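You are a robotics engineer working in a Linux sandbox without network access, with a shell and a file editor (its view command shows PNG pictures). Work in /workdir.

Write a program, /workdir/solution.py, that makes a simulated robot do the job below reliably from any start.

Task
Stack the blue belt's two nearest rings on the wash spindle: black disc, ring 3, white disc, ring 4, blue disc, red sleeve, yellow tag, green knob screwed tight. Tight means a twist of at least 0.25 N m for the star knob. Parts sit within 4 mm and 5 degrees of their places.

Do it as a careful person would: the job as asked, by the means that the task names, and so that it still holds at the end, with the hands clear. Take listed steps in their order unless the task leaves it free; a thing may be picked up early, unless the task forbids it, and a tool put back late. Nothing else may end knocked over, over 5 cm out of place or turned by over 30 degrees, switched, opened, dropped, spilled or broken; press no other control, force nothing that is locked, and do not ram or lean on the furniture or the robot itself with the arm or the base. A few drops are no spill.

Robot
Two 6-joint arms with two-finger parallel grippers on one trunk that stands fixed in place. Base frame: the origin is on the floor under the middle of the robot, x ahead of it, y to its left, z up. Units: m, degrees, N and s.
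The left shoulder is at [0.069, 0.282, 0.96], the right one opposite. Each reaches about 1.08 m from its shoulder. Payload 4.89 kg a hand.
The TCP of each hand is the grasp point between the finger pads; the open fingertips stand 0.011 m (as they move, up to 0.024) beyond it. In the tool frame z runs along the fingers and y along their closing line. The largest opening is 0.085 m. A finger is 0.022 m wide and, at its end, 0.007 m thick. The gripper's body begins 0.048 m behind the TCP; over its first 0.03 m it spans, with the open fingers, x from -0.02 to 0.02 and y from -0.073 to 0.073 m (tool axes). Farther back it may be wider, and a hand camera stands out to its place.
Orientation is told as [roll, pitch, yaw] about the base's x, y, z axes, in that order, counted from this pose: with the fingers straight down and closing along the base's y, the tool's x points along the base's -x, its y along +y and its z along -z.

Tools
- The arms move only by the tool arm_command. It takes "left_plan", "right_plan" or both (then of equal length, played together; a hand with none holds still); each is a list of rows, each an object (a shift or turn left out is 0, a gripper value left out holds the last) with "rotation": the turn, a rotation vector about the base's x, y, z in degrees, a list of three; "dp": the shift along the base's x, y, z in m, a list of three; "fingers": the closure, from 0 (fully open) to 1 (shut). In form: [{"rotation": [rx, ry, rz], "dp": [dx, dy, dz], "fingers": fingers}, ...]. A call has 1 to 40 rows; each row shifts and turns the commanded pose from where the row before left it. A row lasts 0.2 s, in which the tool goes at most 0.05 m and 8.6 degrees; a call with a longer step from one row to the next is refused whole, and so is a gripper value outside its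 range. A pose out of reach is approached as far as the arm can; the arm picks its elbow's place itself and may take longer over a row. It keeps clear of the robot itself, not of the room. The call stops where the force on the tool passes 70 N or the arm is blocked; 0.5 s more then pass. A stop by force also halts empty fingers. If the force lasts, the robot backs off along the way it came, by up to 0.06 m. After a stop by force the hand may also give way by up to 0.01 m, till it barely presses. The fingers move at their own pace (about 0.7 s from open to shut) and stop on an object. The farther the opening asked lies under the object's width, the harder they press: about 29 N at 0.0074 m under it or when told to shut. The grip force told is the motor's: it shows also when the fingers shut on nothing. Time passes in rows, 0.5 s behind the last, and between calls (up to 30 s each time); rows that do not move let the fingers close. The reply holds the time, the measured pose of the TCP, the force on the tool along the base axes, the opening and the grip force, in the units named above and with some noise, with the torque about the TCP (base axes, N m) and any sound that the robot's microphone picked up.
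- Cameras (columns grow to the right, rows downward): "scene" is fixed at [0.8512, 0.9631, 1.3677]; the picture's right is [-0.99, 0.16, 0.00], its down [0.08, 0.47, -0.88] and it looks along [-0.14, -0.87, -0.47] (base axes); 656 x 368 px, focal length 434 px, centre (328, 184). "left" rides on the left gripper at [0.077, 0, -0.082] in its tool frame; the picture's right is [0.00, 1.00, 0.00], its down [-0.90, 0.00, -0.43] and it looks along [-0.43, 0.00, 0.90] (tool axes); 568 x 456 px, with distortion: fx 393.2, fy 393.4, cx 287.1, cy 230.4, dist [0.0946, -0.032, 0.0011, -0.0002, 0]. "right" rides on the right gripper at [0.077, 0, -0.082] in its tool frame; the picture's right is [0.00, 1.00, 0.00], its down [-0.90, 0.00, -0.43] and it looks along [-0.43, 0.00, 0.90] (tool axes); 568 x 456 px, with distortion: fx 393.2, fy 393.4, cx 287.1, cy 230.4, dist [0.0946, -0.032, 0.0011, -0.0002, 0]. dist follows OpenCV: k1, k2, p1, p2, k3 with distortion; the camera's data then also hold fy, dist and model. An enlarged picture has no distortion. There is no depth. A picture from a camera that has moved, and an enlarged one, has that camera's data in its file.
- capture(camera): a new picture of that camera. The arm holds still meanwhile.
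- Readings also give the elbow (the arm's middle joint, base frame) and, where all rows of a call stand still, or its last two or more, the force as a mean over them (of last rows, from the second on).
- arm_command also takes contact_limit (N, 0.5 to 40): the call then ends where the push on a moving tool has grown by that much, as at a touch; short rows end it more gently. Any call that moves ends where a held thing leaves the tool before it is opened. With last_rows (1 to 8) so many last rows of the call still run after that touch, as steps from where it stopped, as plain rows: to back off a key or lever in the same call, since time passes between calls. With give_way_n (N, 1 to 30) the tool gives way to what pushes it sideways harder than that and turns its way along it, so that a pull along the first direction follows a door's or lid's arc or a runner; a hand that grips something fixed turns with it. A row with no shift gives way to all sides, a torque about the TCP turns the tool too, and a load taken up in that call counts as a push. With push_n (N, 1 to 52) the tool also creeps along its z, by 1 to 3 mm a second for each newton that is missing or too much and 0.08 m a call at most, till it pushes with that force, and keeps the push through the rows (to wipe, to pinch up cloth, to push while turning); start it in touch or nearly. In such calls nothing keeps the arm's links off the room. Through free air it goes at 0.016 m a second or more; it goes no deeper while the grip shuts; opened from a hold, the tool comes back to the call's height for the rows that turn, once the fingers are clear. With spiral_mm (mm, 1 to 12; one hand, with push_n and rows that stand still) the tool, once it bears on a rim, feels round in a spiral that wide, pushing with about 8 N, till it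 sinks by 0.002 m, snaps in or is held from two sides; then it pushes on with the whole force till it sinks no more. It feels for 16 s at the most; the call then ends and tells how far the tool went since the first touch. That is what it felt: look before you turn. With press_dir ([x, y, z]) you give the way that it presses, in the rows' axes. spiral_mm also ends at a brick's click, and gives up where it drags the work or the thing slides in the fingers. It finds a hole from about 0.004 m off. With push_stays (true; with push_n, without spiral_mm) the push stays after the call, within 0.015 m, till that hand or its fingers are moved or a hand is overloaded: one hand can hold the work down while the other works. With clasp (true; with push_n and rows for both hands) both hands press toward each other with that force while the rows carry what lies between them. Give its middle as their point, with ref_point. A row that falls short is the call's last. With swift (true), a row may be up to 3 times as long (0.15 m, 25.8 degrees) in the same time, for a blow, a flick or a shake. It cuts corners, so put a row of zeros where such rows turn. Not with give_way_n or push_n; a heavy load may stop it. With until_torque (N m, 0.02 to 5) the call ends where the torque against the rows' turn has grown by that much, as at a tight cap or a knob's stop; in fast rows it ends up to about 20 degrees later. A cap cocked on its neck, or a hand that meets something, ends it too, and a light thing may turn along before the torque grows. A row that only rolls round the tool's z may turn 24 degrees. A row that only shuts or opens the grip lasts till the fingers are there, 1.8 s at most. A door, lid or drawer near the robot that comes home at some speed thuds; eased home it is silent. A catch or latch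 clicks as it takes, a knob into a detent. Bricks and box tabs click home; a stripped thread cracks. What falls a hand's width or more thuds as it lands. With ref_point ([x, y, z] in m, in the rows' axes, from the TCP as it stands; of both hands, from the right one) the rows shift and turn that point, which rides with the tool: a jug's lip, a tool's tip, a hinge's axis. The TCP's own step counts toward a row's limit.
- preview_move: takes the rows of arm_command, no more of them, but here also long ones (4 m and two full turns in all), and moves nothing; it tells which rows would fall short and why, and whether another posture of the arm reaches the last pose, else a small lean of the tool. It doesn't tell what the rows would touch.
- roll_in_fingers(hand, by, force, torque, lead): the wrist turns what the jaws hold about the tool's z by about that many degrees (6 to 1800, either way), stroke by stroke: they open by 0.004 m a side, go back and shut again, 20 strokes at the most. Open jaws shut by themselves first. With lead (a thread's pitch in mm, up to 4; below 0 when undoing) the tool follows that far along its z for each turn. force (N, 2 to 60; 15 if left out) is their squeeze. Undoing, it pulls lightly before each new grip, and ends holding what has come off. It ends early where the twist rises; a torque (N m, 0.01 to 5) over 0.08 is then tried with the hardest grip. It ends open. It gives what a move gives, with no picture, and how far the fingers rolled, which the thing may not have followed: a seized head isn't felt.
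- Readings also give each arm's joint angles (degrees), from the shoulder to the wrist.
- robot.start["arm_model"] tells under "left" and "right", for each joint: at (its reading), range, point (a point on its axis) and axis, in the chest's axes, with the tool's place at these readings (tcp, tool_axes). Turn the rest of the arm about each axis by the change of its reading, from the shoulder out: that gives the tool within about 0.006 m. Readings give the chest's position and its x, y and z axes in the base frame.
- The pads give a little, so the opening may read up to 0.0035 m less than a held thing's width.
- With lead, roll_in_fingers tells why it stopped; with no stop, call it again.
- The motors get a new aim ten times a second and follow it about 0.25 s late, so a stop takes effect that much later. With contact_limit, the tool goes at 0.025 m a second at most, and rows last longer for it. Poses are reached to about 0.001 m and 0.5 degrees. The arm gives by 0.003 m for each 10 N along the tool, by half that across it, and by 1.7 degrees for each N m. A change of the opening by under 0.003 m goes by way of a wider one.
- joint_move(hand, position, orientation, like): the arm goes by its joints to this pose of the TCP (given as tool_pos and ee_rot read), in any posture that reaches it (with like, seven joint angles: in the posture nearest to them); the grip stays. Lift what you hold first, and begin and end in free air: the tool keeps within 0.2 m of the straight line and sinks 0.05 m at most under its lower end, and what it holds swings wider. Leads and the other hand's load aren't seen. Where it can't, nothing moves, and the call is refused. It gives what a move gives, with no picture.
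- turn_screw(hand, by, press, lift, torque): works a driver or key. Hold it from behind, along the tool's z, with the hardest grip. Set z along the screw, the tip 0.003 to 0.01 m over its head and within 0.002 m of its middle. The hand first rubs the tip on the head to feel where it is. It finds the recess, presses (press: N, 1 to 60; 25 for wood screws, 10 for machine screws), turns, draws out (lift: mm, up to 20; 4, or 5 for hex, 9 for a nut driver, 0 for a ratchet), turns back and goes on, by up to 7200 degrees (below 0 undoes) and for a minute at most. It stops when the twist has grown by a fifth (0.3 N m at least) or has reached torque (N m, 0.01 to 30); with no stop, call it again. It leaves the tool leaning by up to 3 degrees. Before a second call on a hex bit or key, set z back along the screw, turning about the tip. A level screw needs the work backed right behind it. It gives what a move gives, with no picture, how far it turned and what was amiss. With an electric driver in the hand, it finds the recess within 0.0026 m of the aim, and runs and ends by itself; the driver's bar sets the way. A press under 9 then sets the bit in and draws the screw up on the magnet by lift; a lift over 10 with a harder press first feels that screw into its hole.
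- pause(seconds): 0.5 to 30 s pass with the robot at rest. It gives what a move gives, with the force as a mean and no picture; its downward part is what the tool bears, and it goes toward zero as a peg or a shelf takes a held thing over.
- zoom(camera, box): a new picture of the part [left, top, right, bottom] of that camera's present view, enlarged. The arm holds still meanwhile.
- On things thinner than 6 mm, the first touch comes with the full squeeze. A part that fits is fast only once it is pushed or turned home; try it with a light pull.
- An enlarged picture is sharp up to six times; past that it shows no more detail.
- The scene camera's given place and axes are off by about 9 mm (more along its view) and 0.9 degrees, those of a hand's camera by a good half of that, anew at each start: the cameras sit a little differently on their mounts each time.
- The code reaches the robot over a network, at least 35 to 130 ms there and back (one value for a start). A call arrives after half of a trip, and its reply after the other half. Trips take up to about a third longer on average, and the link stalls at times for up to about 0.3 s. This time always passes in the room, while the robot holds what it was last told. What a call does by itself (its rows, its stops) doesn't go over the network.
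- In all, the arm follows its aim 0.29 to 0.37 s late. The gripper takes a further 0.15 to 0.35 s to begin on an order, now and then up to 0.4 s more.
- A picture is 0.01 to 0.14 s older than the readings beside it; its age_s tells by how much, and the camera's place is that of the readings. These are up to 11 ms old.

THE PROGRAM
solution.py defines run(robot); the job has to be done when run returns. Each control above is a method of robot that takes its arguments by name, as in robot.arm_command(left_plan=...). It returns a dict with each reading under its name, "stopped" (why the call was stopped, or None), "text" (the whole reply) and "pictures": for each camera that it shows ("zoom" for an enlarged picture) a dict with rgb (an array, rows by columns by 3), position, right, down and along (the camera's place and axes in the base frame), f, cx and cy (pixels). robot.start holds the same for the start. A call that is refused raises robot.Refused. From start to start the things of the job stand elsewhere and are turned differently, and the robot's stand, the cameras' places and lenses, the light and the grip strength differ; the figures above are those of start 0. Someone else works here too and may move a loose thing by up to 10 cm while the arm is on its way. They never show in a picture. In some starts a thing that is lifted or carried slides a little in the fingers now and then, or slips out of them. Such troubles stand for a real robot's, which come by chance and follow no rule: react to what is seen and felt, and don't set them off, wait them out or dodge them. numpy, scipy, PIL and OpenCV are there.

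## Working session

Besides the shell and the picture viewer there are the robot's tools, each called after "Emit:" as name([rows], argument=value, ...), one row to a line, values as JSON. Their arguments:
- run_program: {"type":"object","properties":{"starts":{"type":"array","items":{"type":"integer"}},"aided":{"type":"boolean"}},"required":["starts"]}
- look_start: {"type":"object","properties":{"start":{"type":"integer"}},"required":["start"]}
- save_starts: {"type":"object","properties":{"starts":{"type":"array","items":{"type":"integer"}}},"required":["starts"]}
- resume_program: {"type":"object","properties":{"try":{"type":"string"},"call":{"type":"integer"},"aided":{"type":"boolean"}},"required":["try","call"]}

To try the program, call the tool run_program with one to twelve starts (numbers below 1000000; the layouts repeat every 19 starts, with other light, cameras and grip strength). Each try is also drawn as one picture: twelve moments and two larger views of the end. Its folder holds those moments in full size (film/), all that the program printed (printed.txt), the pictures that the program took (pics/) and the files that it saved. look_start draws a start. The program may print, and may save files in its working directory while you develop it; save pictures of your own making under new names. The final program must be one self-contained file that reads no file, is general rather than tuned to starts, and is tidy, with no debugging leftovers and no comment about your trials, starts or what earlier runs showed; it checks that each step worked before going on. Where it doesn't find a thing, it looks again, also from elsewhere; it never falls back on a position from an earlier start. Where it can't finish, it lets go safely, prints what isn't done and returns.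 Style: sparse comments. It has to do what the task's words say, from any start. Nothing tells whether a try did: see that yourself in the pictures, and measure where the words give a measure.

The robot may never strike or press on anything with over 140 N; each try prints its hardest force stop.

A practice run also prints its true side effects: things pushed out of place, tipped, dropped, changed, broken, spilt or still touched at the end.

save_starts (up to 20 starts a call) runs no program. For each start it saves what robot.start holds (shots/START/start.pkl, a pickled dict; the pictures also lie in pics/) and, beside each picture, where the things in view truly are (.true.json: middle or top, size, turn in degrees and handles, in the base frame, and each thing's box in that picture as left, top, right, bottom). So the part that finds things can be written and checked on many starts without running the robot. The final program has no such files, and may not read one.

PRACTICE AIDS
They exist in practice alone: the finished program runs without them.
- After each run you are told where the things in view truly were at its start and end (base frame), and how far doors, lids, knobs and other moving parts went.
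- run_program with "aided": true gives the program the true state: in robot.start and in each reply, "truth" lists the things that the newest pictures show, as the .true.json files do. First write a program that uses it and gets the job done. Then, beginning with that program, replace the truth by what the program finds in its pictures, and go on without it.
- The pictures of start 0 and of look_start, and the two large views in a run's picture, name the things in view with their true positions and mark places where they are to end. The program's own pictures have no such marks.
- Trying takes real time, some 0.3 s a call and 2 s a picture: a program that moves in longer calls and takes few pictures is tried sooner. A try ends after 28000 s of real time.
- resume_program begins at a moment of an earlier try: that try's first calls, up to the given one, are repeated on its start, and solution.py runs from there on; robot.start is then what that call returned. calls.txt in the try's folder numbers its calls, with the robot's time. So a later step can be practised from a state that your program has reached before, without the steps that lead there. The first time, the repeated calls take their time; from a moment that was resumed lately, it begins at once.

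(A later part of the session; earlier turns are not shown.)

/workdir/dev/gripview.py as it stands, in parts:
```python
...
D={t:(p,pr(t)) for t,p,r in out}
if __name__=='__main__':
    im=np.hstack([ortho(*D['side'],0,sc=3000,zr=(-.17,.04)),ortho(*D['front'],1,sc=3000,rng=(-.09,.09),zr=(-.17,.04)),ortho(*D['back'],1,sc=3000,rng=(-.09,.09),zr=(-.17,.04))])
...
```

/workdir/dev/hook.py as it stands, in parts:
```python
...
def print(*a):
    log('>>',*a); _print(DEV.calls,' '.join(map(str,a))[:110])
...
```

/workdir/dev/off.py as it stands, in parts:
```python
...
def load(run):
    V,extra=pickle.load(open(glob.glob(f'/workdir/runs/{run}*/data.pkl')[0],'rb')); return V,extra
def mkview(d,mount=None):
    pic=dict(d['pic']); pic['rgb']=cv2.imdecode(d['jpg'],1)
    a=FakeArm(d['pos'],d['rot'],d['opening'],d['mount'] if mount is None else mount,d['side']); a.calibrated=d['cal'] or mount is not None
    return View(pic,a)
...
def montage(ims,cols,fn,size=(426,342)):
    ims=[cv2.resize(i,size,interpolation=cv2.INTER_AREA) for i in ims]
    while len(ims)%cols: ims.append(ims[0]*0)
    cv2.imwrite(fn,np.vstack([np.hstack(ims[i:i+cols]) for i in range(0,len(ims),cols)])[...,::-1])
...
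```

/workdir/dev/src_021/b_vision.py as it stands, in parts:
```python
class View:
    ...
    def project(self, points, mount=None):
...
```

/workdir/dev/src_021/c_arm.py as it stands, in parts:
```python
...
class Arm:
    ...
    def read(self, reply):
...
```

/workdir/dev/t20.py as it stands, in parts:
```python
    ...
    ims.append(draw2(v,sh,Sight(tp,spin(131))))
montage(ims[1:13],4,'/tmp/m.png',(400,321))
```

```bash
cd /workdir; cat src/f_survey.py; cat dev/hook.py dev/x2.py dev/x4.py dev/sum.sh dev/t33.py
```

```text
SPINDLE = "spindle"
# Rows of views over the bench, from the belt's near end: along it, across it, and the hand's yaw and tilt.
SWEEPS = [(-0.11, (0.62, 0.38, 0.14, -0.1), 0, 8), (-0.22, (-0.22, 0.02, 0.26, 0.5, 0.74), 0, 25),
          (-0.05, (0.55, 0.3, 0.05, -0.2), 45, 0), (-0.05, (-0.1, 0.15, 0.4, 0.65), -45, 0)]
BELT_VIEWS = [(0.8, -0.27), (0.92, -0.27), (0.7, -0.27), (0.8, -0.1), (0.8, -0.44), (0.8, 0.1)]
# Swing from the arm's heading, tilt, distance, and how far the aim lies back and aside.
CALIBRATION_VIEWS = [(-135, 50, 0.32, 0.03, 0.09), (-120, 45, 0.31, 0.03, -0.09), (-70, -15, 0.36, 0, 0),
                     (0, 25, 0.45, 0.04, 0.12), (0, 25, 0.3, 0.03, -0.08), (70, -15, 0.36, 0, 0),
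                     (120, 45, 0.31, 0.03, 0.09), (135, 50, 0.32, 0.03, -0.09)]


class Scout:
    """Moves one arm at a time and keeps the cell's model up to date."""

    def __init__(self, robot):
        self.robot, self.cell = robot, Cell()
        self.arms = [Arm(robot, side) for side in ("left", "right")]

    @property
    def safe_height(self):
        return self.cell.bench + SPINDLE_HEIGHT + 0.055

    def travel(self, arm, goal, tolerance=8 * MM):
        """Goes up, across above everything, and down, once the other arm has made room."""
        for other in self.arms:
            if other is not arm and apart(other.pos, other.rest.pos) > 0.03:
                self.fly(other, other.rest)
        self.fly(arm, goal, tolerance)

    def fly(self, arm, goal, tolerance=0.03):
        up, over = (arm.within_reach(pose.at_height(max(self.safe_height, pose.pos[2]))) for pose in (arm.pose, goal))
        arm.move(up, over, goal, tolerance=tolerance)

    def nearest_arm(self, point):
        return min(self.arms, key=lambda arm: apart(arm.base, point))

    def look_at(self, target, distance, yaw, tilt, arm=None):
        arm = arm or self.nearest_arm(target)
        self.travel(arm, arm.within_reach(viewpoint(target, distance, yaw, tilt)), tolerance=np.inf)
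        return arm.look()

    def shape(self, name):
        return spindle_shape(self.cell.stacked) if name == SPINDLE else SHAPES[name]

    def survey(self):
        cell = self.cell
        for arm in self.arms:
            arm.set_fingers(FULL_OPENING)
        self.survey_belt()
        found = self.survey_bench([SPINDLE, *BENCH_PARTS])
        for arm in self.arms:
            self.calibrate_camera(arm, found)
        cell.spindle = found.pop(SPINDLE)
        cell.parts = found
        cell.spots = [sight.pos for sight in (cell.spindle, *found.values())]
        self.survey_rings()

    def survey_belt(self):
        height = self.cell.bench + BELT_HEIGHT
        for x, y in BELT_VIEWS:
            self.cell.belt = find_belt(self.look_at(np.array([x, y, height]), 0.44, 0, -5), height)
            if self.cell.belt:
                return
        raise GiveUp("the blue belt was not found")

    def sweep(self, along, across, yaw, tilt):
        belt = self.cell.belt
        return [(np.r_[(belt.pos + belt.rot @ [along, y, 0])[:2], self.cell.bench], 0.47, yaw, tilt) for y in across]

    def survey_bench(self, names):
        """Sweeps the bench, and takes further looks at whatever was seen poorly or only in part."""
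        found = {}
        for sweep in SWEEPS:
            for outlook in self.sweep(*sweep):
                self.note_sights(found, names, *outlook)
            for name, yaw in product(list(found), (0, 60, -60)):
                if found[name].support < 0.55:
                    self.note_sights(found, [name], found[name].pos, 0.42, yaw, 0)
            found = {name: sight for name, sight in found.items() if sight.support > 0.42}
            if len(found) == len(names):
                return found
        raise GiveUp(f"not found on the bench: {', '.join(name for name in names if name not in found)}")

    def note_sights(self, found, names, target, *outlook):
        target = np.r_[target[:2], self.cell.bench]
        view = self.look_at(target, *outlook)
        for name in names:
            for sight in find(view, self.shape(name), target, 0.3):
                sight.support *= view.covers(self.shape(name), sight.pos)
                if self.cell.on_open_bench(sight.pos) and (name not in found or sight.support > found[name].support):
                    found[name] = sight

    def calibrate_camera(self, arm, found):
        """Looks at the same things from all round to learn how the camera sits on the hand."""
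        for count in (2, 3, 4):
            nearest = sorted(found.values(), key=lambda sight: apart(sight.pos, arm.base))[:count]
            target = np.mean([sight.pos for sight in nearest], axis=0) + 0.02 * UP
            views = []
            for swing, tilt, distance, back, aside in CALIBRATION_VIEWS:
                yaw = arm.heading(target) + swing
                views.append(self.look_at(target + spin(yaw) @ [back, aside, 0], distance, yaw, tilt, arm))
            for reach in (0.045, 0.015, 0.015, 0.006):
                sightings = [item for view in views for name in found for item in self.sightings(view, name, found, reach)]
                names = [name for _, name, _, _ in sightings]
                sightings = [item for item in sightings if names.count(item[1]) > 1]
                if len(sightings) < 8:
                    break
                doubt = MM if any(other.calibrated for other in self.arms if other is not arm) else 0.02
                places, error = calibrate(arm, sightings, {name: found[name].pos for name in found}, self.cell.bench, doubt)
                for name, pos in places.items():
                    found[name].pos, self.cell.bench = pos, pos[2]
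                for sight in found.values():
                    sight.pos[2] = self.cell.bench
                arm.calibrated = reach < 0.01 and error < 0.5 and len(sightings) >= 14
            if arm.calibrated:
                return
            found.update(self.survey_bench(list(found)))
        raise GiveUp(f"the {arm.side} camera could not be calibrated")

    def sightings(self, view, name, found, reach):
        shape, known = self.shape(name), found[name]
        if view.covers(shape, known.pos) < 0.8:
            return []
        for sight in find(view, shape, known.pos, reach, yaws_near(known.rot, 4)):
            known.rot = sight.rot
            heights = (PLATE[2], SPINDLE_HEIGHT) if shape.plate else (shape.height,)
            return [(view, name, h, view.project(sight.pos + h * UP)) for h in heights]
        return []

    def survey_rings(self):
        cell = self.cell
        height = cell.bench + BELT_HEIGHT
        for along, yaw in ((0.12, 0), (0.2, 35), (0.2, -35), (0.3, 0)):
            target = np.r_[(cell.belt.pos + along * cell.belt.rot[:, 0])[:2], height]
            view = self.look_at(target, 0.4, yaw, 0)
            cell.belt = find_belt(view, height) or cell.belt
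            rings = [ring for ring in find(view, RING, target, 0.3) if cell.on_belt(ring.pos)]
            rings = sorted(rings, key=lambda ring: ring.pos @ cell.belt.rot[:, 0])[:2]
            if len(rings) == 2 and apart(rings[0].pos, rings[1].pos) > 0.075:
                cell.parts.update(zip(RINGS, self.in_numbered_order(rings)))
                return
        raise GiveUp("two rings were not found on the blue belt")

    def in_numbered_order(self, rings):
        """Reads the numbers on the rings' sides; one of them settles both."""
        for yaw, index in product((0, 55, -55, 100, -100), (0, 1)):
            ring, other = rings[index], rings[1 - index]
            view = self.look_at(ring.pos, 0.33, yaw, -12)
            view = view.arm.look_closer(view, ring.pos + RING.hull())
            sight = fit(view, RING, ring.pos, ring.rot, (3, 3, 0.5, 0, 0, 0), widths=(10, 6, 4, 3))
            scores = [digit_score(unroll_wall(view, sight.pos, other.pos), name) for name in RINGS]
            if max(scores) > 0.78 and max(scores) - min(scores) > 0.1:
                return (ring, other) if scores[0] > scores[1] else (other, ring)
        print("The rings' numbers could not be read; they are taken in their order on the belt.")
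        return rings

    def refresh(self, view, target, wanted):
        """Notes the things that have moved. Tells whether the wanted one is seen and whether any has moved."""
        seen, moved = False, False
        for name, known in [(SPINDLE, self.cell.spindle), *self.cell.parts.items()]:
            sight = self.search_view(view, name, known, target, np.inf if name == wanted else 0.13)
            if sight and np.linalg.norm(sight.pos - known.pos) > 5 * MM:
                if view.covers(self.shape(name), sight.pos) < 0.6:
                    continue
                known.pos, known.rot, moved = sight.pos, sight.rot, True
            seen |= bool(sight) and name == wanted
        return seen, moved

    def search_view(self, view, name, known, target, reach):
        """The best match for a thing round target and within reach of its known place, or None."""
        cell, shape = self.cell, self.shape(name)
        in_place = find_again(view, shape, known)
        if (in_place and in_place.support > 0.6) or apart(known.pos, target) > reach + 0.25:
            return in_place
        sights = [sight for sight in find(view, shape, np.r_[target[:2], cell.bench], 0.22)
                  if cell.on_open_bench(sight.pos)]
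        if name in RINGS:
            sights += [sight for sight in find(view, shape, np.r_[target[:2], cell.belt.pos[2]], 0.22)
                       if cell.on_belt(sight.pos) and (sight.pos - known.pos) @ cell.belt.rot[:, 0] < 0.12]
        others = [part.pos for other, part in cell.parts.items() if other != name and SHAPES[other] is shape]
        others += [] if name == SPINDLE else [cell.spindle.pos]
        sights = [sight for sight in sights
                  if apart(sight.pos, known.pos) < reach and all(apart(sight.pos, pos) > 0.04 for pos in others)]
        return max(filter(None, [in_place, *sights]), key=lambda sight: sight.support, default=None)

    def locate(self, name, near=None):
        """Looks for a thing round where it was last seen, then all over the bench."""
        cell = self.cell
        last = (cell.spindle if name == SPINDLE else cell.parts[name]).pos
        outlooks = [(spot, 0.4, self.nearest_arm(spot).heading(spot) + swing, 10) for swing in (0, 70, -70)
                    for spot in (near, last) if spot is not None]
        outlooks += [outlook for sweep in (*SWEEPS, (0.12, (0,), 0, 0)) for outlook in self.sweep(*sweep)]
        for target, *outlook in outlooks:
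            if self.refresh(self.look_at(target, *outlook), target, name)[0]:
                return
        raise GiveUp(f"the {name} was not found again")


# ---- dev hook
import pickle, time as _time
TN={'black disc':'black disc','white disc':'white disc','blue disc':'blue disc','red sleeve':'red sleeve','yellow tag':'yellow lot tag','green knob':'star knob','spindle':'wash spindle','ring 3':'steel ring','ring 4':'steel ring'}
class DEV: truth=[]; views=[]; t=0; calls=0; tag=''; verbose=True
_print=print
def log(*a):
    with open('log.txt','a') as f: _print('[%d %.0f]'%(DEV.calls,DEV.t),*a,file=f)
def print(*a):
    log('>>',*a); _print(DEV.calls,' '.join(map(str,a))[:110])
def mm(v): return (np.array(v)*1e3).round(1).tolist()
def terr(name,pos,rot=np.eye(3)):
    h=.149 if name=='spindle' else SHAPES[name].height
    c=pos+rot[:,2]*h/2
    xs=[x for x in DEV.truth if x['name']==TN[name]]
    if not xs: return 'n/a'
    x=min(xs,key=lambda x:np.linalg.norm(c-x['centre'])); return 'err %s tilt %s'%(mm(c-x['centre']),x.get('tilt'))
class Spy:
    def __init__(s,r): s._r=r; s.start=r.start; s.Refused=r.Refused; DEV.truth=r.start.get('truth',[])
    def __getattr__(s,k):
        f=getattr(s._r,k)
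        def g(**kw):
            r=f(**kw); DEV.calls+=1; DEV.t=r.get('time',DEV.t)
            if r.get('truth') and k in('capture',): DEV.truth=r['truth']
            ex=[x[:160] for x in r['text'].split('\n') if x.startswith(('sound','heard','microphone')) or 'thud' in x or 'out of reach' in x or 'click' in x]
            if r.get('stopped') and 'as much as was asked' not in r['stopped'] and 'spiral_mm' not in kw or ex: log('  !',k,r.get('stopped'),ex)
            if k=='roll_in_fingers': log('  roll',kw,r['stopped'],[x for x in r['text'].split('\n') if not x.startswith(('left_','right_','chest','time'))],[r[kw['hand']+q] for q in('_tool_pos','_opening','_force')])
            return r
        return g
_vi=View.__init__
def _view_init(s,pic,arm):
    _vi(s,pic,arm); DEV.views.append(dict(call=DEV.calls,tag=DEV.tag,side=arm.side,pic={k:v for k,v in pic.items() if k!='rgb'},jpg=cv2.imencode('.png',pic['rgb'])[1],pos=arm.pos,rot=arm.rot,opening=arm.opening,mount=arm.mount.copy(),cal=arm.calibrated,truth=DEV.truth))
View.__init__=_view_init
_cal=calibrate
def calibrate(arm,sightings,*a):
    places,e=_cal(arm,sightings,*a); log('cal',arm.side,len(sightings),'res %.2f'%e,mm(arm.mount),'bench %.4f'%list(places.values())[0][2]); return places,e
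def dump(extra=None): pickle.dump((DEV.views,extra),open('data.pkl','wb'))

def wrap(cls,name,before=None,after=None):
    f=getattr(cls,name)
    def g(s,*a,**k):
        if before: before(s,*a,**k)
        r=f(s,*a,**k)
        if after: after(s,r,*a,**k)
        return r
    setattr(cls,name,g)
def tag(t): DEV.tag=t
wrap(Job,'take',lambda s,p,n:(tag('take '+n),log('TAKE',n,p.arm.side,p.tilt,p.take_yaw,p.set_yaw,'relay',p.relay)),lambda s,r,p,n:log('  took',r,terr(n,s.cell.parts[n].pos),p.arm.opening,p.arm.force.tolist()))
wrap(Job,'bring_over_spindle',lambda s,p:tag('stage '+s.load.name))
wrap(Job,'is_seated',None,lambda s,r,n,v:log('  refit %.2f'%s.cell.spindle.support,r,terr('spindle',s.cell.spindle.pos)))
wrap(Scout,'survey_bench',lambda s,n:tag('bench x'),lambda s,r,n:(tag('cal x'),log('bench',{k:round(float(v.support),2) for k,v in r.items()})))
wrap(Job,'set_down',lambda s,p,y:(tag('down '+s.load.name),log('SET DOWN',p.round(3))))
wrap(Job,'release',None,lambda s,r:tag('confirm '+DEV.tag.split(' ',1)[1]))
wrap(Job,'screw',lambda s:tag('screw green knob'))
DEV.sup=0
wrap(Job,'rise_on_spindle',lambda *a:setattr(DEV,'sup',0),lambda s,r,n,*a:log('  on spindle',n,None if r is None else round(r*1e3,1),'sup %.2f'%DEV.sup,terr(n,s.cell.seat(n))))
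wrap(Job,'recover',lambda s,n:tag('recover '+n))
wrap(Job,'measure_spindle',None,lambda s,r,v:(log('  spindle %.2f'%s.cell.spindle.support,mm(s.cell.spindle.pos),terr('spindle',s.cell.spindle.pos)),tag('hover '+s.load.name)))
wrap(Load,'measure',lambda s,v:setattr(s,'_p',s.pos),lambda s,r,v:log('  load sup %.2f'%r.support,'shift',mm((s.pos-s._p)@s.arm.rot.T@s.arm.pose.level),'y %.1f'%(s.pos[1]*1e3),'tilt %.1f'%s.pose_for(np.zeros(3),0).tilt,terr(s.name,r.pos,r.rot)))
_fit=fit
def fit(*a,**k):
    r=_fit(*a,**k); DEV.sup=max(DEV.sup,r.support); return r
def _feel(s,r,goal,step,force,**k):
    j=DEV.job
    if r and j.load: p=j.load.sight.pos; log('  touch h %.1f'%((p[2]-j.cell.bench)*1e3),'off',mm((p-j.cell.spindle.pos)[:2]),'F',s.force.tolist(),'lim',force)
    elif r: log('  touch empty',s.pos,s.force)
wrap(Arm,'feel',None,_feel)
wrap(Arm,'play',None,lambda s,r,rows,**k:'spiral_mm' in k and log('  spiral h %.1f'%(DEV.job.load_height()*1e3),'off',mm((DEV.job.load.sight.pos-DEV.job.cell.spindle.pos)[:2]),r))
wrap(Job,'__init__',None,lambda s,r,rb:setattr(DEV,'job',s))
wrap(Scout,'in_numbered_order',lambda s,r:tag('digit'),lambda s,r,rs:log('rings',[mm(x.pos) for x in r],'belt',mm(s.cell.belt.pos)))
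def _before(s,*a): DEV.was={n:p.pos for n,p in [('spindle',s.cell.spindle),*s.cell.parts.items()]}
wrap(Scout,'refresh',_before,lambda s,r,*a:r[1] and log('  MOVED',{n:(mm(p.pos-DEV.was[n]),terr(n,p.pos)) for n,p in [('spindle',s.cell.spindle),*s.cell.parts.items()] if p.pos is not DEV.was[n]}))
_run=run
def run(robot):
    try: _run(Spy(robot))
    finally:
        c=DEV.job.cell; dump(dict(belt=c.belt and c.belt.pos,bench=c.bench,spindle=c.spindle and (c.spindle.pos,c.spindle.rot)))

# ---- drop test
_play=Arm.play
DEV.drop=None
def play(s,rows,**k):
    j=DEV.job
    if DEV.drop is not None and j.load and not k and len(rows)>6:
        n=min(DEV.drop,len(rows)-3); DEV.drop=None
        rows=[dict(r) for r in rows[:n+2]]
        rows[max(n-3,0)]['fingers']=float(np.clip(1-(j.load.shape.width+.005)/.085,0,1))
        _play(s,rows); p=j.load.sight.pos
        log('DROP',j.load.name,'row',n,'h %.0f'%((p[2]-.8)*1e3),'moved',mm((p-j.load.origin)[:2]))
        _play(s,[STILL]*3+[{'fingers':1}])
        return 'dropped on purpose'
    return _play(s,rows,**k)
Arm.play=play
def _run(robot):
    job=Job(robot); job.survey(); rng=np.random.default_rng(int(abs(job.arms[0].mount[0])*1e7)); cell=job.cell; cases=[]; DEV.cases=cases
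    for rnd in range(4):
      for name in list(SHAPES):
        if name not in cell.parts or DEV.t>1150: continue
        try:
            plan=plan_transfer(cell,job.arms,name)
            if not job.take(plan,name): continue
        except (Retry,GiveUp) as e:
            log('take failed',name,e); job.let_go(); del cell.parts[name]; continue
        DEV.drop=int(rng.integers(6,16))
        try: job.bring_over_spindle(plan.set_yaw)
        except Retry as e: pass
        DEV.drop=None; at=np.r_[job.load.sight.pos[:2],cell.bench]; job.let_go(); DEV.views=[]; tag('recover '+name)
        others=[p.pos for n,p in cell.parts.items() if n!=name and n in RINGS]
        def mine():
            xs=[x for d in DEV.views for x in d['truth'] if x['name']==TN[name] and apart(x['centre'],at)<.3 and (name not in RINGS or all(apart(x['centre'],o)>.02 for o in others))]
            return min(xs[::-1],key=lambda x:round(apart(x['centre'],at),2)) if xs else None
        for swing in (0,70,-70):
            job.look_at(at,0.4,job.nearest_arm(at).heading(at)+swing,10); x=mine()
            fine=bool(x) and (x.get('tilt',0)<3 or x.get('tilt',0)>177 and name in(*RINGS,'red sleeve','yellow tag','white disc')) and min(abs(x['centre'][2]-SHAPES[name].height/2-z) for z in(.8,.88))<.003
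            if fine: break
        log('RESULT',name,'fine' if fine else 'BAD',x and (x['centre'],x.get('tilt')))
        if not fine or len(cases)%3==0: cases.append(dict(name=name,views=DEV.views,truth=x,at=at,bench=cell.bench,belt=cell.belt.pos,fine=fine))
        if fine: cell.parts[name].pos=np.array(x['centre'])-UP*(SHAPES[name].height/2+.0005)
        else: del cell.parts[name]
        pickle.dump(cases,open('cases.pkl','wb')); DEV.views=[]
    job.clear_hands()
#!/bin/bash
cd /workdir
grep -H "MOVED\|Trying\|Stopped\|could not\|SET DOWN" runs/$1*/log.txt | sed 's#runs/[0-9]*_start##; s#/log.txt##; s/; the commanded.*//' | cut -c1-150
for d in runs/$1*; do f=$d/log.txt; echo ${d#*start} "bench" $(grep -m1 "bench {" $f | grep -o "0\.[0-9]*\|1\.0" | sort | head -1) "seat" $(grep "on spindle" $f | sed 's/.*sup \([0-9.]*\).*/\1/' | sort | head -2) "sp" $(grep "  spindle" $f | awk '{print $4}' | sort | head -2) "load" $(grep "load sup" $f | awk '{print $5}' | sort | head -2) "spirals" $(grep -c spiral $f) "nudge" $(grep "lim 3" $f | sed 's/.*off //') "cal" $(grep " cal " $f | awk '{print $5"/"$7}' | sed -n '4p;8p;12p') "rolls" $(grep -c "  roll" $f); done
import glob,re,sys
R=[]
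for f in sorted(glob.glob('runs/%s*/log.txt'%sys.argv[1])):
    d=None
    for l in open(f):
        m=re.search(r'DROP (\w+ \w+) row (\d+) h (\d+) moved \[(.*), (.*)\]',l)
        if m: d=(m[1],int(m[2]),int(m[3]),round((float(m[4])**2+float(m[5])**2)**.5))
        if 'RESULT' in l and d: R.append((*d,' fine ' in l,l.split('RESULT')[1].strip()[:110],f[9:-8])); d=None
for lo,hi in((3,8),(9,12),(13,16),(17,30)):
    x=[r for r in R if lo<=r[1]<=hi]; print('rows',lo,hi,sum(r[4] for r in x),len(x))
for r in R:
    if not r[4]: print(r[6],r[1:4],r[5])
```

```bash
cd /workdir; tail -30 runs/023_start0/log.txt | cut -c1-330; echo; tail -12 runs/023_start13/log.txt | cut -c1-330; python3 dev/t33.py 023; ls runs/023_start0
```

```text
[49 124] cal right 9 res 0.06 [-1.3, 0.1, -7.5, 5.3, -0.2, -1.5] bench 0.7990
[49 124] cal right 9 res 0.06 [-1.3, 0.1, -7.5, 5.2, -0.2, -1.5] bench 0.7990
[59 170] bench {'black disc': 0.87, 'blue disc': 0.96, 'red sleeve': 0.69, 'yellow tag': 0.88, 'green knob': 0.82, 'white disc': 0.75, 'spindle': 0.8}
[75 202] cal right 29 res 0.09 [-1.7, -0.2, -8.2, 4.4, 0.8, -0.3] bench 0.7995
[75 202] cal right 29 res 0.09 [-1.8, -0.2, -8.2, 4.4, 0.9, -0.0] bench 0.7995
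[75 202] cal right 29 res 0.10 [-1.8, -0.3, -8.2, 4.4, 0.8, -0.1] bench 0.7995
[75 202] cal right 29 res 0.09 [-1.8, -0.3, -8.3, 4.4, 0.9, -0.0] bench 0.7995
[80 224] rings [[938.5, -207.7, 879.5], [1045.5, -210.1, 879.5]] belt [869.9, -208.7, 879.5]
[80 224] TAKE black disc left 45 75 45 relay None
[89 252]   took True err [0.1, 0.4, -0.5] tilt 0 0.0555 [0.6, -0.6, -0.4]
[91 258] DROP black disc row 11 h 79 moved [77.4, -146.5]
[98 270] RESULT black disc fine ([0.66, 0.129, 0.809], 0)
[98 270] TAKE ring 3 right 45 -125 -90 relay None
[107 295]   took True err [0.4, 0.3, -0.5] tilt 0 0.0799 [-1.8, -0.4, 0.6]
[108 298]   ! arm_command stopped in row 6 (right hand): the held thing left the tool; the commanded pose is now the measured one []
[108 298]   touch h 105.5 off [279.1, -108.2] F [0.3, -0.2, 0.6] lim 15
[114 309] RESULT ring 3 fine ([0.939, -0.208, 0.893], 0)
[114 309] TAKE white disc left 45 85 70 relay None
[123 335]   took True err [0.0, 0.5, -0.5] tilt 0 0.0556 [-0.2, -0.3, -0.4]
[125 341]   ! arm_command None ['heard: thud']
[125 341] DROP white disc row 12 h 171 moved [9.7, -59.2]
[130 350] RESULT white disc fine ([0.602, 0.032, 0.815], 0)
[130 350] TAKE ring 4 right 45 -150 -90 relay None
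[143 380]   took True err [0.5, -0.4, -0.5] tilt 0 0.0797 [2.6, 1.5, -0.5]
[145 385] DROP ring 4 row 10 h 147 moved [-212.7, -0.2]
[156 407] RESULT ring 4 BAD ([0.899, -0.202, 0.912], 34)
[156 407] TAKE blue disc left 45 70 45 relay None
[166 435]   took True err [-0.5, 0.3, -0.7] tilt 0 0.0384 [0.4, -0.4, 0.3]
[168 438]   ! arm_command stopped in row 2 (left hand): the held thing left the tool; the commanded pose is now the measured one []
[168 438]   touch empty [0.7404 0.1919 0.8685] [ 0.8 -0.2  0.6]

[340 774] TAKE black disc right 45 100 90 relay None
[349 799]   took True err [0.4, -0.6, -0.5] tilt 0 0.0564 [-1.0, 0.1, -0.2]
[351 804]   ! arm_command None ['heard: thud']
[351 804] DROP black disc row 11 h 171 moved [37.6, 17.2]
[356 812] RESULT black disc fine ([0.495, -0.065, 0.809], 0)
[356 812] TAKE ring 3 left 45 95 95 relay None
[365 841]   took True err [0.7, 0.6, -0.5] tilt 180 0.0798 [0.5, -0.3, 0.1]
[367 845] DROP ring 3 row 7 h 170 moved [-14.9, 22.4]
[373 860] RESULT ring 3 fine ([0.658, -0.061, 0.813], 0)
[373 860] TAKE white disc right 45 55 40 relay None
[381 882] take failed white disc the white disc left the fingers
[383 885]   touch empty [0.4951 0.0146 0.8569] [-0.8  0.   6.4]
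rows 3 8 33 38
rows 9 12 34 44
rows 13 16 16 23
rows 17 30 0 0
start0 (10, 147, 213) ring 4 BAD ([0.899, -0.202, 0.912], 34)
start1 (13, 168, 195) ring 3 BAD ([0.7, -0.028, 0.86], 90)
start1 (11, 169, 229) ring 4 BAD ([0.7, -0.028, 0.86], 90)
start1 (9, 139, 115) blue disc BAD ([0.614, 0.155, 0.846], 0)
start1 (7, 99, 109) yellow tag BAD ([0.529, 0.241, 0.819], 42)
start1 (7, 100, 103) red sleeve BAD ([0.625, 0.246, 0.813], 90)
start11 (9, 129, 170) ring 4 BAD ([0.815, -0.214, 0.919], 0)
start11 (6, 40, 123) red sleeve BAD ([0.652, 0.278, 0.813], 90)
start11 (12, 167, 48) black disc BAD ([0.468, 0.005, 0.809], 180)
start11 (15, 169, 222) yellow tag BAD ([0.556, 0.022, 0.823], 90)
start13 (13, 168, 153) yellow tag BAD ([0.504, 0.004, 0.835], 0)
start13 (9, 119, 129) green knob BAD ([0.479, 0.127, 0.811], 180)
start2 (11, 170, 216) ring 4 BAD ([0.645, -0.247, 0.83], 28)
start2 (7, 151, 79) blue disc BAD ([0.712, 0.023, 0.825], 25)
start2 (12, 169, 30) white disc BAD ([0.73, -0.046, 0.825], 153)
start5 (13, 167, 205) blue disc BAD ([0.633, 0.042, 0.846], 0)
start5 (11, 110, 142) black disc BAD ([0.607, 0.089, 0.831], 48)
start5 (6, 168, 113) ring 4 BAD ([0.793, -0.241, 0.901], 12)
start5 (15, 140, 189) red sleeve BAD ([0.498, 0.062, 0.813], 90)
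start5 (15, 170, 221) green knob BAD None
start7 (13, 169, 253) ring 4 BAD None
start7 (10, 158, 161) blue disc BAD ([0.669, 0.197, 0.816], 180)
calls.txt
cases.pkl
data.pkl
film
film.png
log.txt
pics
printed.txt
solution.py
```

```bash
cd /workdir; tail -6 runs/023_start0/calls.txt | cut -c1-400; cat runs/023_start0/printed.txt | tail -20 | cut -c1-200; echo; tail -6 runs/023_start13/calls.txt | cut -c1-400
```

```text
163 428.4 s arm_command
164 431.4 s arm_command
165 432.6 s arm_command
166 434.7 s arm_command
167 436.8 s arm_command
168 437.8 s arm_command
Traceback (most recent call last):
  File "solution.py", line 1389, in run
    try: _run(Spy(robot))
         ~~~~^^^^^^^^^^^^
  File "solution.py", line 1421, in _run
    DEV.drop=None; at=np.r_[job.load.sight.pos[:2],cell.bench]; job.let_go(); DEV.views=[]; tag('recover '+name)
                                                                ~~~~~~~~~~^^
  File "solution.py", line 1268, in let_go
    self.withdraw(arm)
    ~~~~~~~~~~~~~^^^^^
  File "solution.py", line 1129, in withdraw
    raise Retry(f"the {arm.side} hand is caught")
<run_path>.Retry: the left hand is caught

378 872.7 s capture
379 875.7 s arm_command
380 876.8 s arm_command
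381 882.5 s arm_command
382 883.3 s arm_command
383 884.6 s arm_command
```

View /workdir/runs/023_start0/film.png

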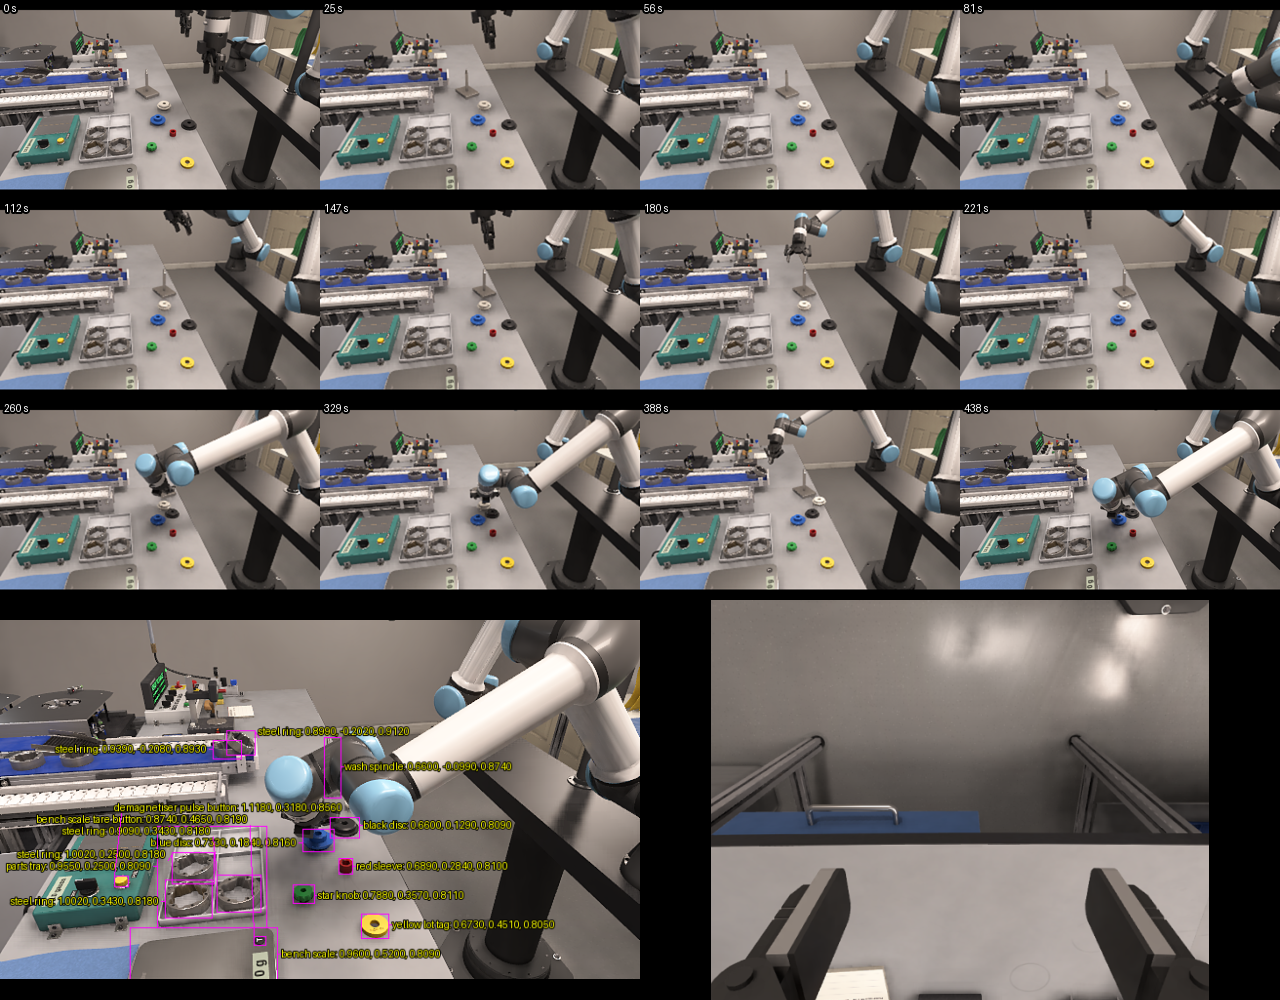

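```bash
cd /workdir; grep -H -A1 "left the tool" runs/01[5-8]*/log.txt runs/02[01]*/log.txt | grep -v "^--" | sed 's#runs/##; s#/log.txt##; s/; the commanded.*//; s/arm_command stopped in//' | cut -c1-150 | head -70
```

```text
015_start12:[151 333]   !  row 14 (right hand): the held thing left the tool
015_start12:[151 333] >> Trying again: stopped in row 14 (right hand): the held thing left the tool
015_start12-[158 343]   on spindle ring 4 None sup 0.30 err [-0.1, -0.1, 31.3] tilt 0
015_start18:[230 495]   !  row 10 (left hand): the held thing left the tool
015_start18:[230 495] >> Trying again: stopped in row 10 (left hand): the held thing left the tool
015_start18-[240 515]   on spindle yellow tag None sup 0.17 err [239.2, -238.1, 123.4] tilt 0
015_start4:[88 185]   !  row 9 (right hand): the held thing left the tool
015_start4:[88 185] >> Trying again: stopped in row 9 (right hand): the held thing left the tool
015_start4-[95 195]   on spindle ring 3 None sup 0.17 err [-224.8, 138.7, -54.6] tilt 0
015_start4:[266 562]   !  row 10 (left hand): the held thing left the tool
015_start4:[266 562] >> Trying again: stopped in row 10 (left hand): the held thing left the tool
015_start4-[273 578]   on spindle green knob None sup 0.20 err [114.7, -352.6, 133.4] tilt 0
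015_start8:[162 354]   !  row 5 (right hand): the held thing left the tool
015_start8:[162 354] >> Trying again: stopped in row 5 (right hand): the held thing left the tool
015_start8-[169 366]   on spindle ring 4 None sup 0.23 err [0.7, -1.4, 31.2] tilt 0
016_start15:[178 393]   !  row 6 (left hand): the held thing left the tool
016_start15-[178 393]   touch h 23.8 off [36.5, 343.5] F [0.3, 0.0, 0.1] lim 15
017_start23:[123 265]   !  row 6 (left hand): the held thing left the tool
017_start23-[123 265]   touch h 24.6 off [-6.5, 327.2] F [0.3, -0.3, 0.3] lim 15
017_start26:[167 360]   !  row 15 (left hand): the held thing left the tool
017_start26:[167 360] >> Trying again: stopped in row 15 (left hand): the held thing left the tool
017_start26-[177 386]   MOVED {'blue disc': ([-13.6, -65.8, -0.0], 'err [-0.4, -0.0, -0.9] tilt 0')}
018_start1:[305 751]   !  row 6 (left hand): the held thing left the tool
018_start1-[305 751]   touch h 23.4 off [20.5, 160.4] F [-0.3, -0.2, 0.4] lim 15
018_start4:[517 1237]   !  row 6 (right hand): the held thing left the tool
018_start4-[517 1237]   touch h 25.9 off [16.2, 406.3] F [-0.4, 0.3, -0.5] lim 15
018_start8:[64 141]   !  row 6 (left hand): the held thing left the tool
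018_start8-[64 141]   touch h 25.5 off [-167.6, 80.8] F [-0.4, 0.1, -0.4] lim 15
018_start8:[193 443]   !  row 6 (right hand): the held thing left the tool
018_start8-[193 443]   touch h 25.0 off [-121.3, 322.7] F [-0.6, -0.6, 0.1] lim 15
020_start114:[169 363]   !  row 6 (right hand): the held thing left the tool
020_start114-[169 363]   touch h 105.7 off [239.7, -176.3] F [-0.1, 0.9, -0.8] lim 15
020_start115:[108 248]   !  row 1 (right hand): the held thing left the tool
020_start115-[115 262] TAKE ring 3 right 45 155 170 relay None
020_start120:[129 268]   !  row 22 (right hand): the held thing left the tool
020_start120:[129 268] >> Trying again: stopped in row 22 (right hand): the held thing left the tool
020_start120-[135 277]   MOVED {'white disc': ([6.6, -133.1, 0.0], 'err [-0.0, 0.0, -0.4] tilt 0')}
020_start120:[176 360]   !  row 3 (right hand): the held thing left the tool
020_start120:[176 360] >> Trying again: stopped in row 3 (right hand): the held thing left the tool
020_start120-[184 372] TAKE ring 4 right 45 -110 -105 relay None
021_start126:[179 406]   !  row 6 (left hand): the held thing left the tool
021_start126-[179 406]   touch h 25.4 off [-131.9, 479.6] F [1.1, -0.2, -0.1] lim 15
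```

```bash
cd /workdir; diff -r dev/src_021 src
```

```text
diff -r dev/src_021/e_cell.py src/e_cell.py
56a57,62
>     def leaves_room(self, balls, name):
>         """Whether a load may pass here, even if someone has just shifted the spindle."""
>         x, y, z = (balls[:, :3] - self.spindle.pos).T
>         berth = distance_outside(np.hypot(x, y) - 0.11, z - SPINDLE_HEIGHT) - balls[:, 3]
>         return min(berth.min(), self.clearance(balls, name)) > 0.015
> 
diff -r dev/src_021/g_job.py src/g_job.py
112a113,127
>     def route(self, goal):
>         """The way to goal, rising no higher and no sooner than it must."""
>         load, arm = self.load, self.load.arm
>         poses = [arm.pose, *arm.path(arm.pose, goal)]
>         route, height = [], arm.pos[2] + 0.04
>         for stretch in zip(poses, poses[1:] + [goal]):
>             while True:
>                 here, ahead = (arm.within_reach(pose.at_height(height)) for pose in stretch)
>                 balls = np.vstack([load.balls(here), load.balls(ahead)])
>                 if height > self.safe_height + 0.02 or self.cell.leaves_room(balls, load.name):
>                     break
>                 height += 0.01
>             route.append(here)
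>         return route + [goal]
> 
114,122c129,130
<         """Carries the load no higher than it must be."""
<         cell, load, arm = self.cell, self.load, self.load.arm
<         start = arm.pose
<         for height in np.arange(start.pos[2] + 0.035, max(self.safe_height, start.pos[2]) + 0.04, 0.015):
<             up, over = (arm.within_reach(pose.at_height(height)) for pose in (start, goal))
<             balls = np.vstack([load.balls(pose) for pose in (up, *arm.path(up, over))])
<             if cell.clearance(balls, load.name) > 0.015 and (cell.spindle_gap(balls[:, :3]) - balls[:, 3]).min() > 0.04:
<                 break
<         stopped = arm.feel(start.backed(0, 0.025), 5 * MM, 15)
---
>         load, arm, route = self.load, self.load.arm, self.route(goal)
>         stopped = arm.feel(arm.pose.backed(0, 0.025), 5 * MM, 15)
126c134
<         arm.move(up, over, goal, step=0.03)
---
>         arm.move(*route, step=0.03)
```

```bash
cd /workdir; cat dev/off.py; python3 - <<'P'
import pickle,glob
for f in sorted(glob.glob('runs/02[23]*/cases.pkl')):
    try: C=pickle.load(open(f,'rb'))
    except Exception as e: print(f,e); continue
    print(f,[(c['name'],c['truth'] and c['truth'].get('tilt'),len(c['views'])) for c in C if not c['fine']], sum(c['fine'] for c in C))
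P
```

```text
import sys,glob,pickle,json,time
for f in sorted(glob.glob('/workdir/src/[a-y]_*.py')): exec(compile(open(f).read(),f,'exec'))
class FakeArm:
    def __init__(s,pos,rot,opening=.085,mount=None,side=''): s.pos,s.rot,s.opening=pos,rot,opening; s.mount=np.zeros(6) if mount is None else mount; s.calibrated=mount is not None; s.side=side
def rmat(rpy): return Rotation.from_euler('xyz',rpy,degrees=True).as_matrix()@FINGERS_DOWN
TN={'black disc':'black disc','white disc':'white disc','blue disc':'blue disc','red sleeve':'red sleeve','yellow tag':'yellow lot tag','green knob':'star knob','spindle':'wash spindle'}
def draw(view,shape,s,im=None,sc=2):
    if im is None: im=cv2.resize(view.rgb,None,fx=sc,fy=sc,interpolation=cv2.INTER_CUBIC)
    P,T=shape.edges((view.pose()[0]-s.pos)@s.rot); P=s.pos+P@s.rot.T
    for (u,v),ok in zip(view.project(P),view.sees(P)): cv2.circle(im,(int((u+.5)*sc),int((v+.5)*sc)),1,(255,0,255) if ok else (0,160,255),-1)
    return im
def load(run):
    V,extra=pickle.load(open(glob.glob(f'/workdir/runs/{run}*/data.pkl')[0],'rb')); return V,extra
def mkview(d,mount=None):
    pic=dict(d['pic']); pic['rgb']=cv2.imdecode(d['jpg'],1)
    a=FakeArm(d['pos'],d['rot'],d['opening'],d['mount'] if mount is None else mount,d['side']); a.calibrated=d['cal'] or mount is not None
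    return View(pic,a)
def tpos(d,name):
    x=[x for x in d['truth'] if x['name']==TN.get(name,name)]
    return (np.array(x[0]['centre']),x[0]['yaw']) if x else None
def montage(ims,cols,fn,size=(426,342)):
    ims=[cv2.resize(i,size,interpolation=cv2.INTER_AREA) for i in ims]
    while len(ims)%cols: ims.append(ims[0]*0)
    cv2.imwrite(fn,np.vstack([np.hstack(ims[i:i+cols]) for i in range(0,len(ims),cols)])[...,::-1])
class FR:
    def __init__(s,d): s.start=d
def world(s):
    d=pickle.load(open(f'shots/{s}/start.pkl','rb')); th=json.load(open(f'shots/{s}/pics/000_scene.true.json'))['things']
    arms=[Arm(FR(d),h) for h in('left','right')]; c=Cell()
    g=lambda n:[x for x in th if x['name']==n]
    for n in BENCH_PARTS: c.parts[n]=Sight(np.r_[g(TN[n])[0]['centre'][:2],.8],np.eye(3))
    sp=g('wash spindle')[0]; c.spindle=Sight(np.r_[sp['centre'][:2],.8],spin(sp['yaw']))
    rs=sorted([x['centre'] for x in g('steel ring') if x['centre'][2]>.85]); tr=sorted([x['centre'] for x in g('steel ring') if x['centre'][2]<.85])[0]
    for n,r in zip(RINGS,rs): c.parts[n]=Sight(np.r_[r[:2],.88],np.eye(3))
    c.belt=Sight(np.array([tr[0]-.043,tr[1]-.553,.88]),np.eye(3))
    c.spots=[c.parts[n].pos for n in BENCH_PARTS]+[c.spindle.pos]
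    return arms,c
def boxes(view,c,im,sc):
    for x0,x1,y0,y1,top in MACHINERY:
        x1=min(x1,.3); y1=min(y1,.6)
        P=np.vstack([np.linspace(a,b,60) for a,b in zip([(x0,y0,0),(x1,y0,0),(x1,y1,0),(x0,y1,0)],[(x1,y0,0),(x1,y1,0),(x0,y1,0),(x0,y0,0)])])
        P=c.belt.pos+P@c.belt.rot.T; P[:,2]=c.bench+top
        for u,v in view.project(P): cv2.circle(im,(int((u+.5)*sc),int((v+.5)*sc)),1,(255,0,255),-1)
def mm(v): return (np.array(v)*1e3).round(1).tolist()
def draw2(view,shape,s,im=None,sc=2):
    if im is None: im=cv2.resize(view.rgb,None,fx=sc,fy=sc,interpolation=cv2.INTER_CUBIC)
    P,T=shape.edges((view.pose()[0]-s.pos)@s.rot); P=s.pos+P@s.rot.T; T=T@s.rot.T; ok=view.sees(P); P,T=P[ok],T[ok]
    if not len(P): return im
    px,n,o,st=trace(view,P,T,1.5); tol=max(.7,.35*MM/view.pixel_size(s.pos))
    for (u,v),a,b in zip(px,o,st): cv2.circle(im,(int((u+.5)*sc),int((v+.5)*sc)),1,(255,0,0) if b<=.012 else (0,255,0) if abs(a)<tol else (255,0,255),-1)
    return im
def bycall(V,c): return [d for d in V if d['call']==c][0]
def truepos(d,n,near=None):
    xs=[np.array(x['centre']) for x in d['truth'] if x['name']==TN.get(n,'steel ring')]
    c=min(xs,key=lambda c:np.linalg.norm(c-(d['pos'] if near is None else near))); return c-UP*(.074 if n=='spindle' else SHAPES[n].height/2)
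runs/022_start14/cases.pkl [('ring 3', 12, 5), ('red sleeve', 90, 5), ('yellow tag', 135, 5), ('green knob', 0, 5), ('black disc', 16, 5)] 2
runs/022_start3/cases.pkl [('blue disc', 0, 5), ('red sleeve', 90, 6), ('green knob', 180, 5), ('ring 4', 90, 6)] 1
runs/023_start0/cases.pkl [('ring 4', 34, 3)] 1
runs/023_start1/cases.pkl [('ring 3', 90, 3), ('ring 4', 90, 3), ('blue disc', 0, 3), ('yellow tag', 42, 3), ('red sleeve', 90, 3)] 3
runs/023_start11/cases.pkl [('ring 4', 0, 3), ('red sleeve', 90, 3), ('black disc', 180, 3), ('yellow tag', 90, 3)] 3
runs/023_start13/cases.pkl [('yellow tag', 0, 3), ('green knob', 180, 3)] 2
runs/023_start2/cases.pkl [('ring 4', 28, 3), ('blue disc', 25, 3), ('white disc', 153, 3)] 2
runs/023_start5/cases.pkl [('blue disc', 0, 3), ('black disc', 48, 3), ('ring 4', 12, 3), ('red sleeve', 90, 3), ('green knob', None, 3)] 3
runs/023_start7/cases.pkl [('ring 4', None, 3), ('blue disc', 180, 3)] 2
```

```bash
cd /workdir; cat > dev/t34.py <<'P'
exec(open('dev/off.py').read())
CASES=[dict(c,run=f[5:-10]) for f in sorted(glob.glob('runs/02[23]*/cases.pkl')) for c in pickle.load(open(f,'rb'))]
BAD=[c for c in CASES if not c['fine'] and c['truth']]
if __name__=='__main__':
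    ims=[]
    for i,c in enumerate(BAD):
        v=mkview(c['views'][0]); u,w=v.project(np.array(c['truth']['centre'])); u,w=int(np.clip(u,80,488)),int(np.clip(w,80,376))
        im=cv2.resize(v.rgb[w-80:w+80,u-80:u+80],(240,240),interpolation=cv2.INTER_CUBIC); cv2.putText(im,'%d %s %s'%(i,c['name'],c['truth'].get('tilt')),(3,14),0,.5,(255,255,0),1); ims.append(im)
    montage(ims,6,'/tmp/m.png',(240,240)); print(len(BAD),BAD[0]['truth'])
P
python3 dev/t34.py
```

```text
29 {'name': 'steel ring', 'centre': [0.694, -0.143, 0.901], 'size': [0.08, 0.08, 0.026], 'yaw': -10.0, 'tilt': 12, 'foot_top_z': [0.879, 0.923]}
```

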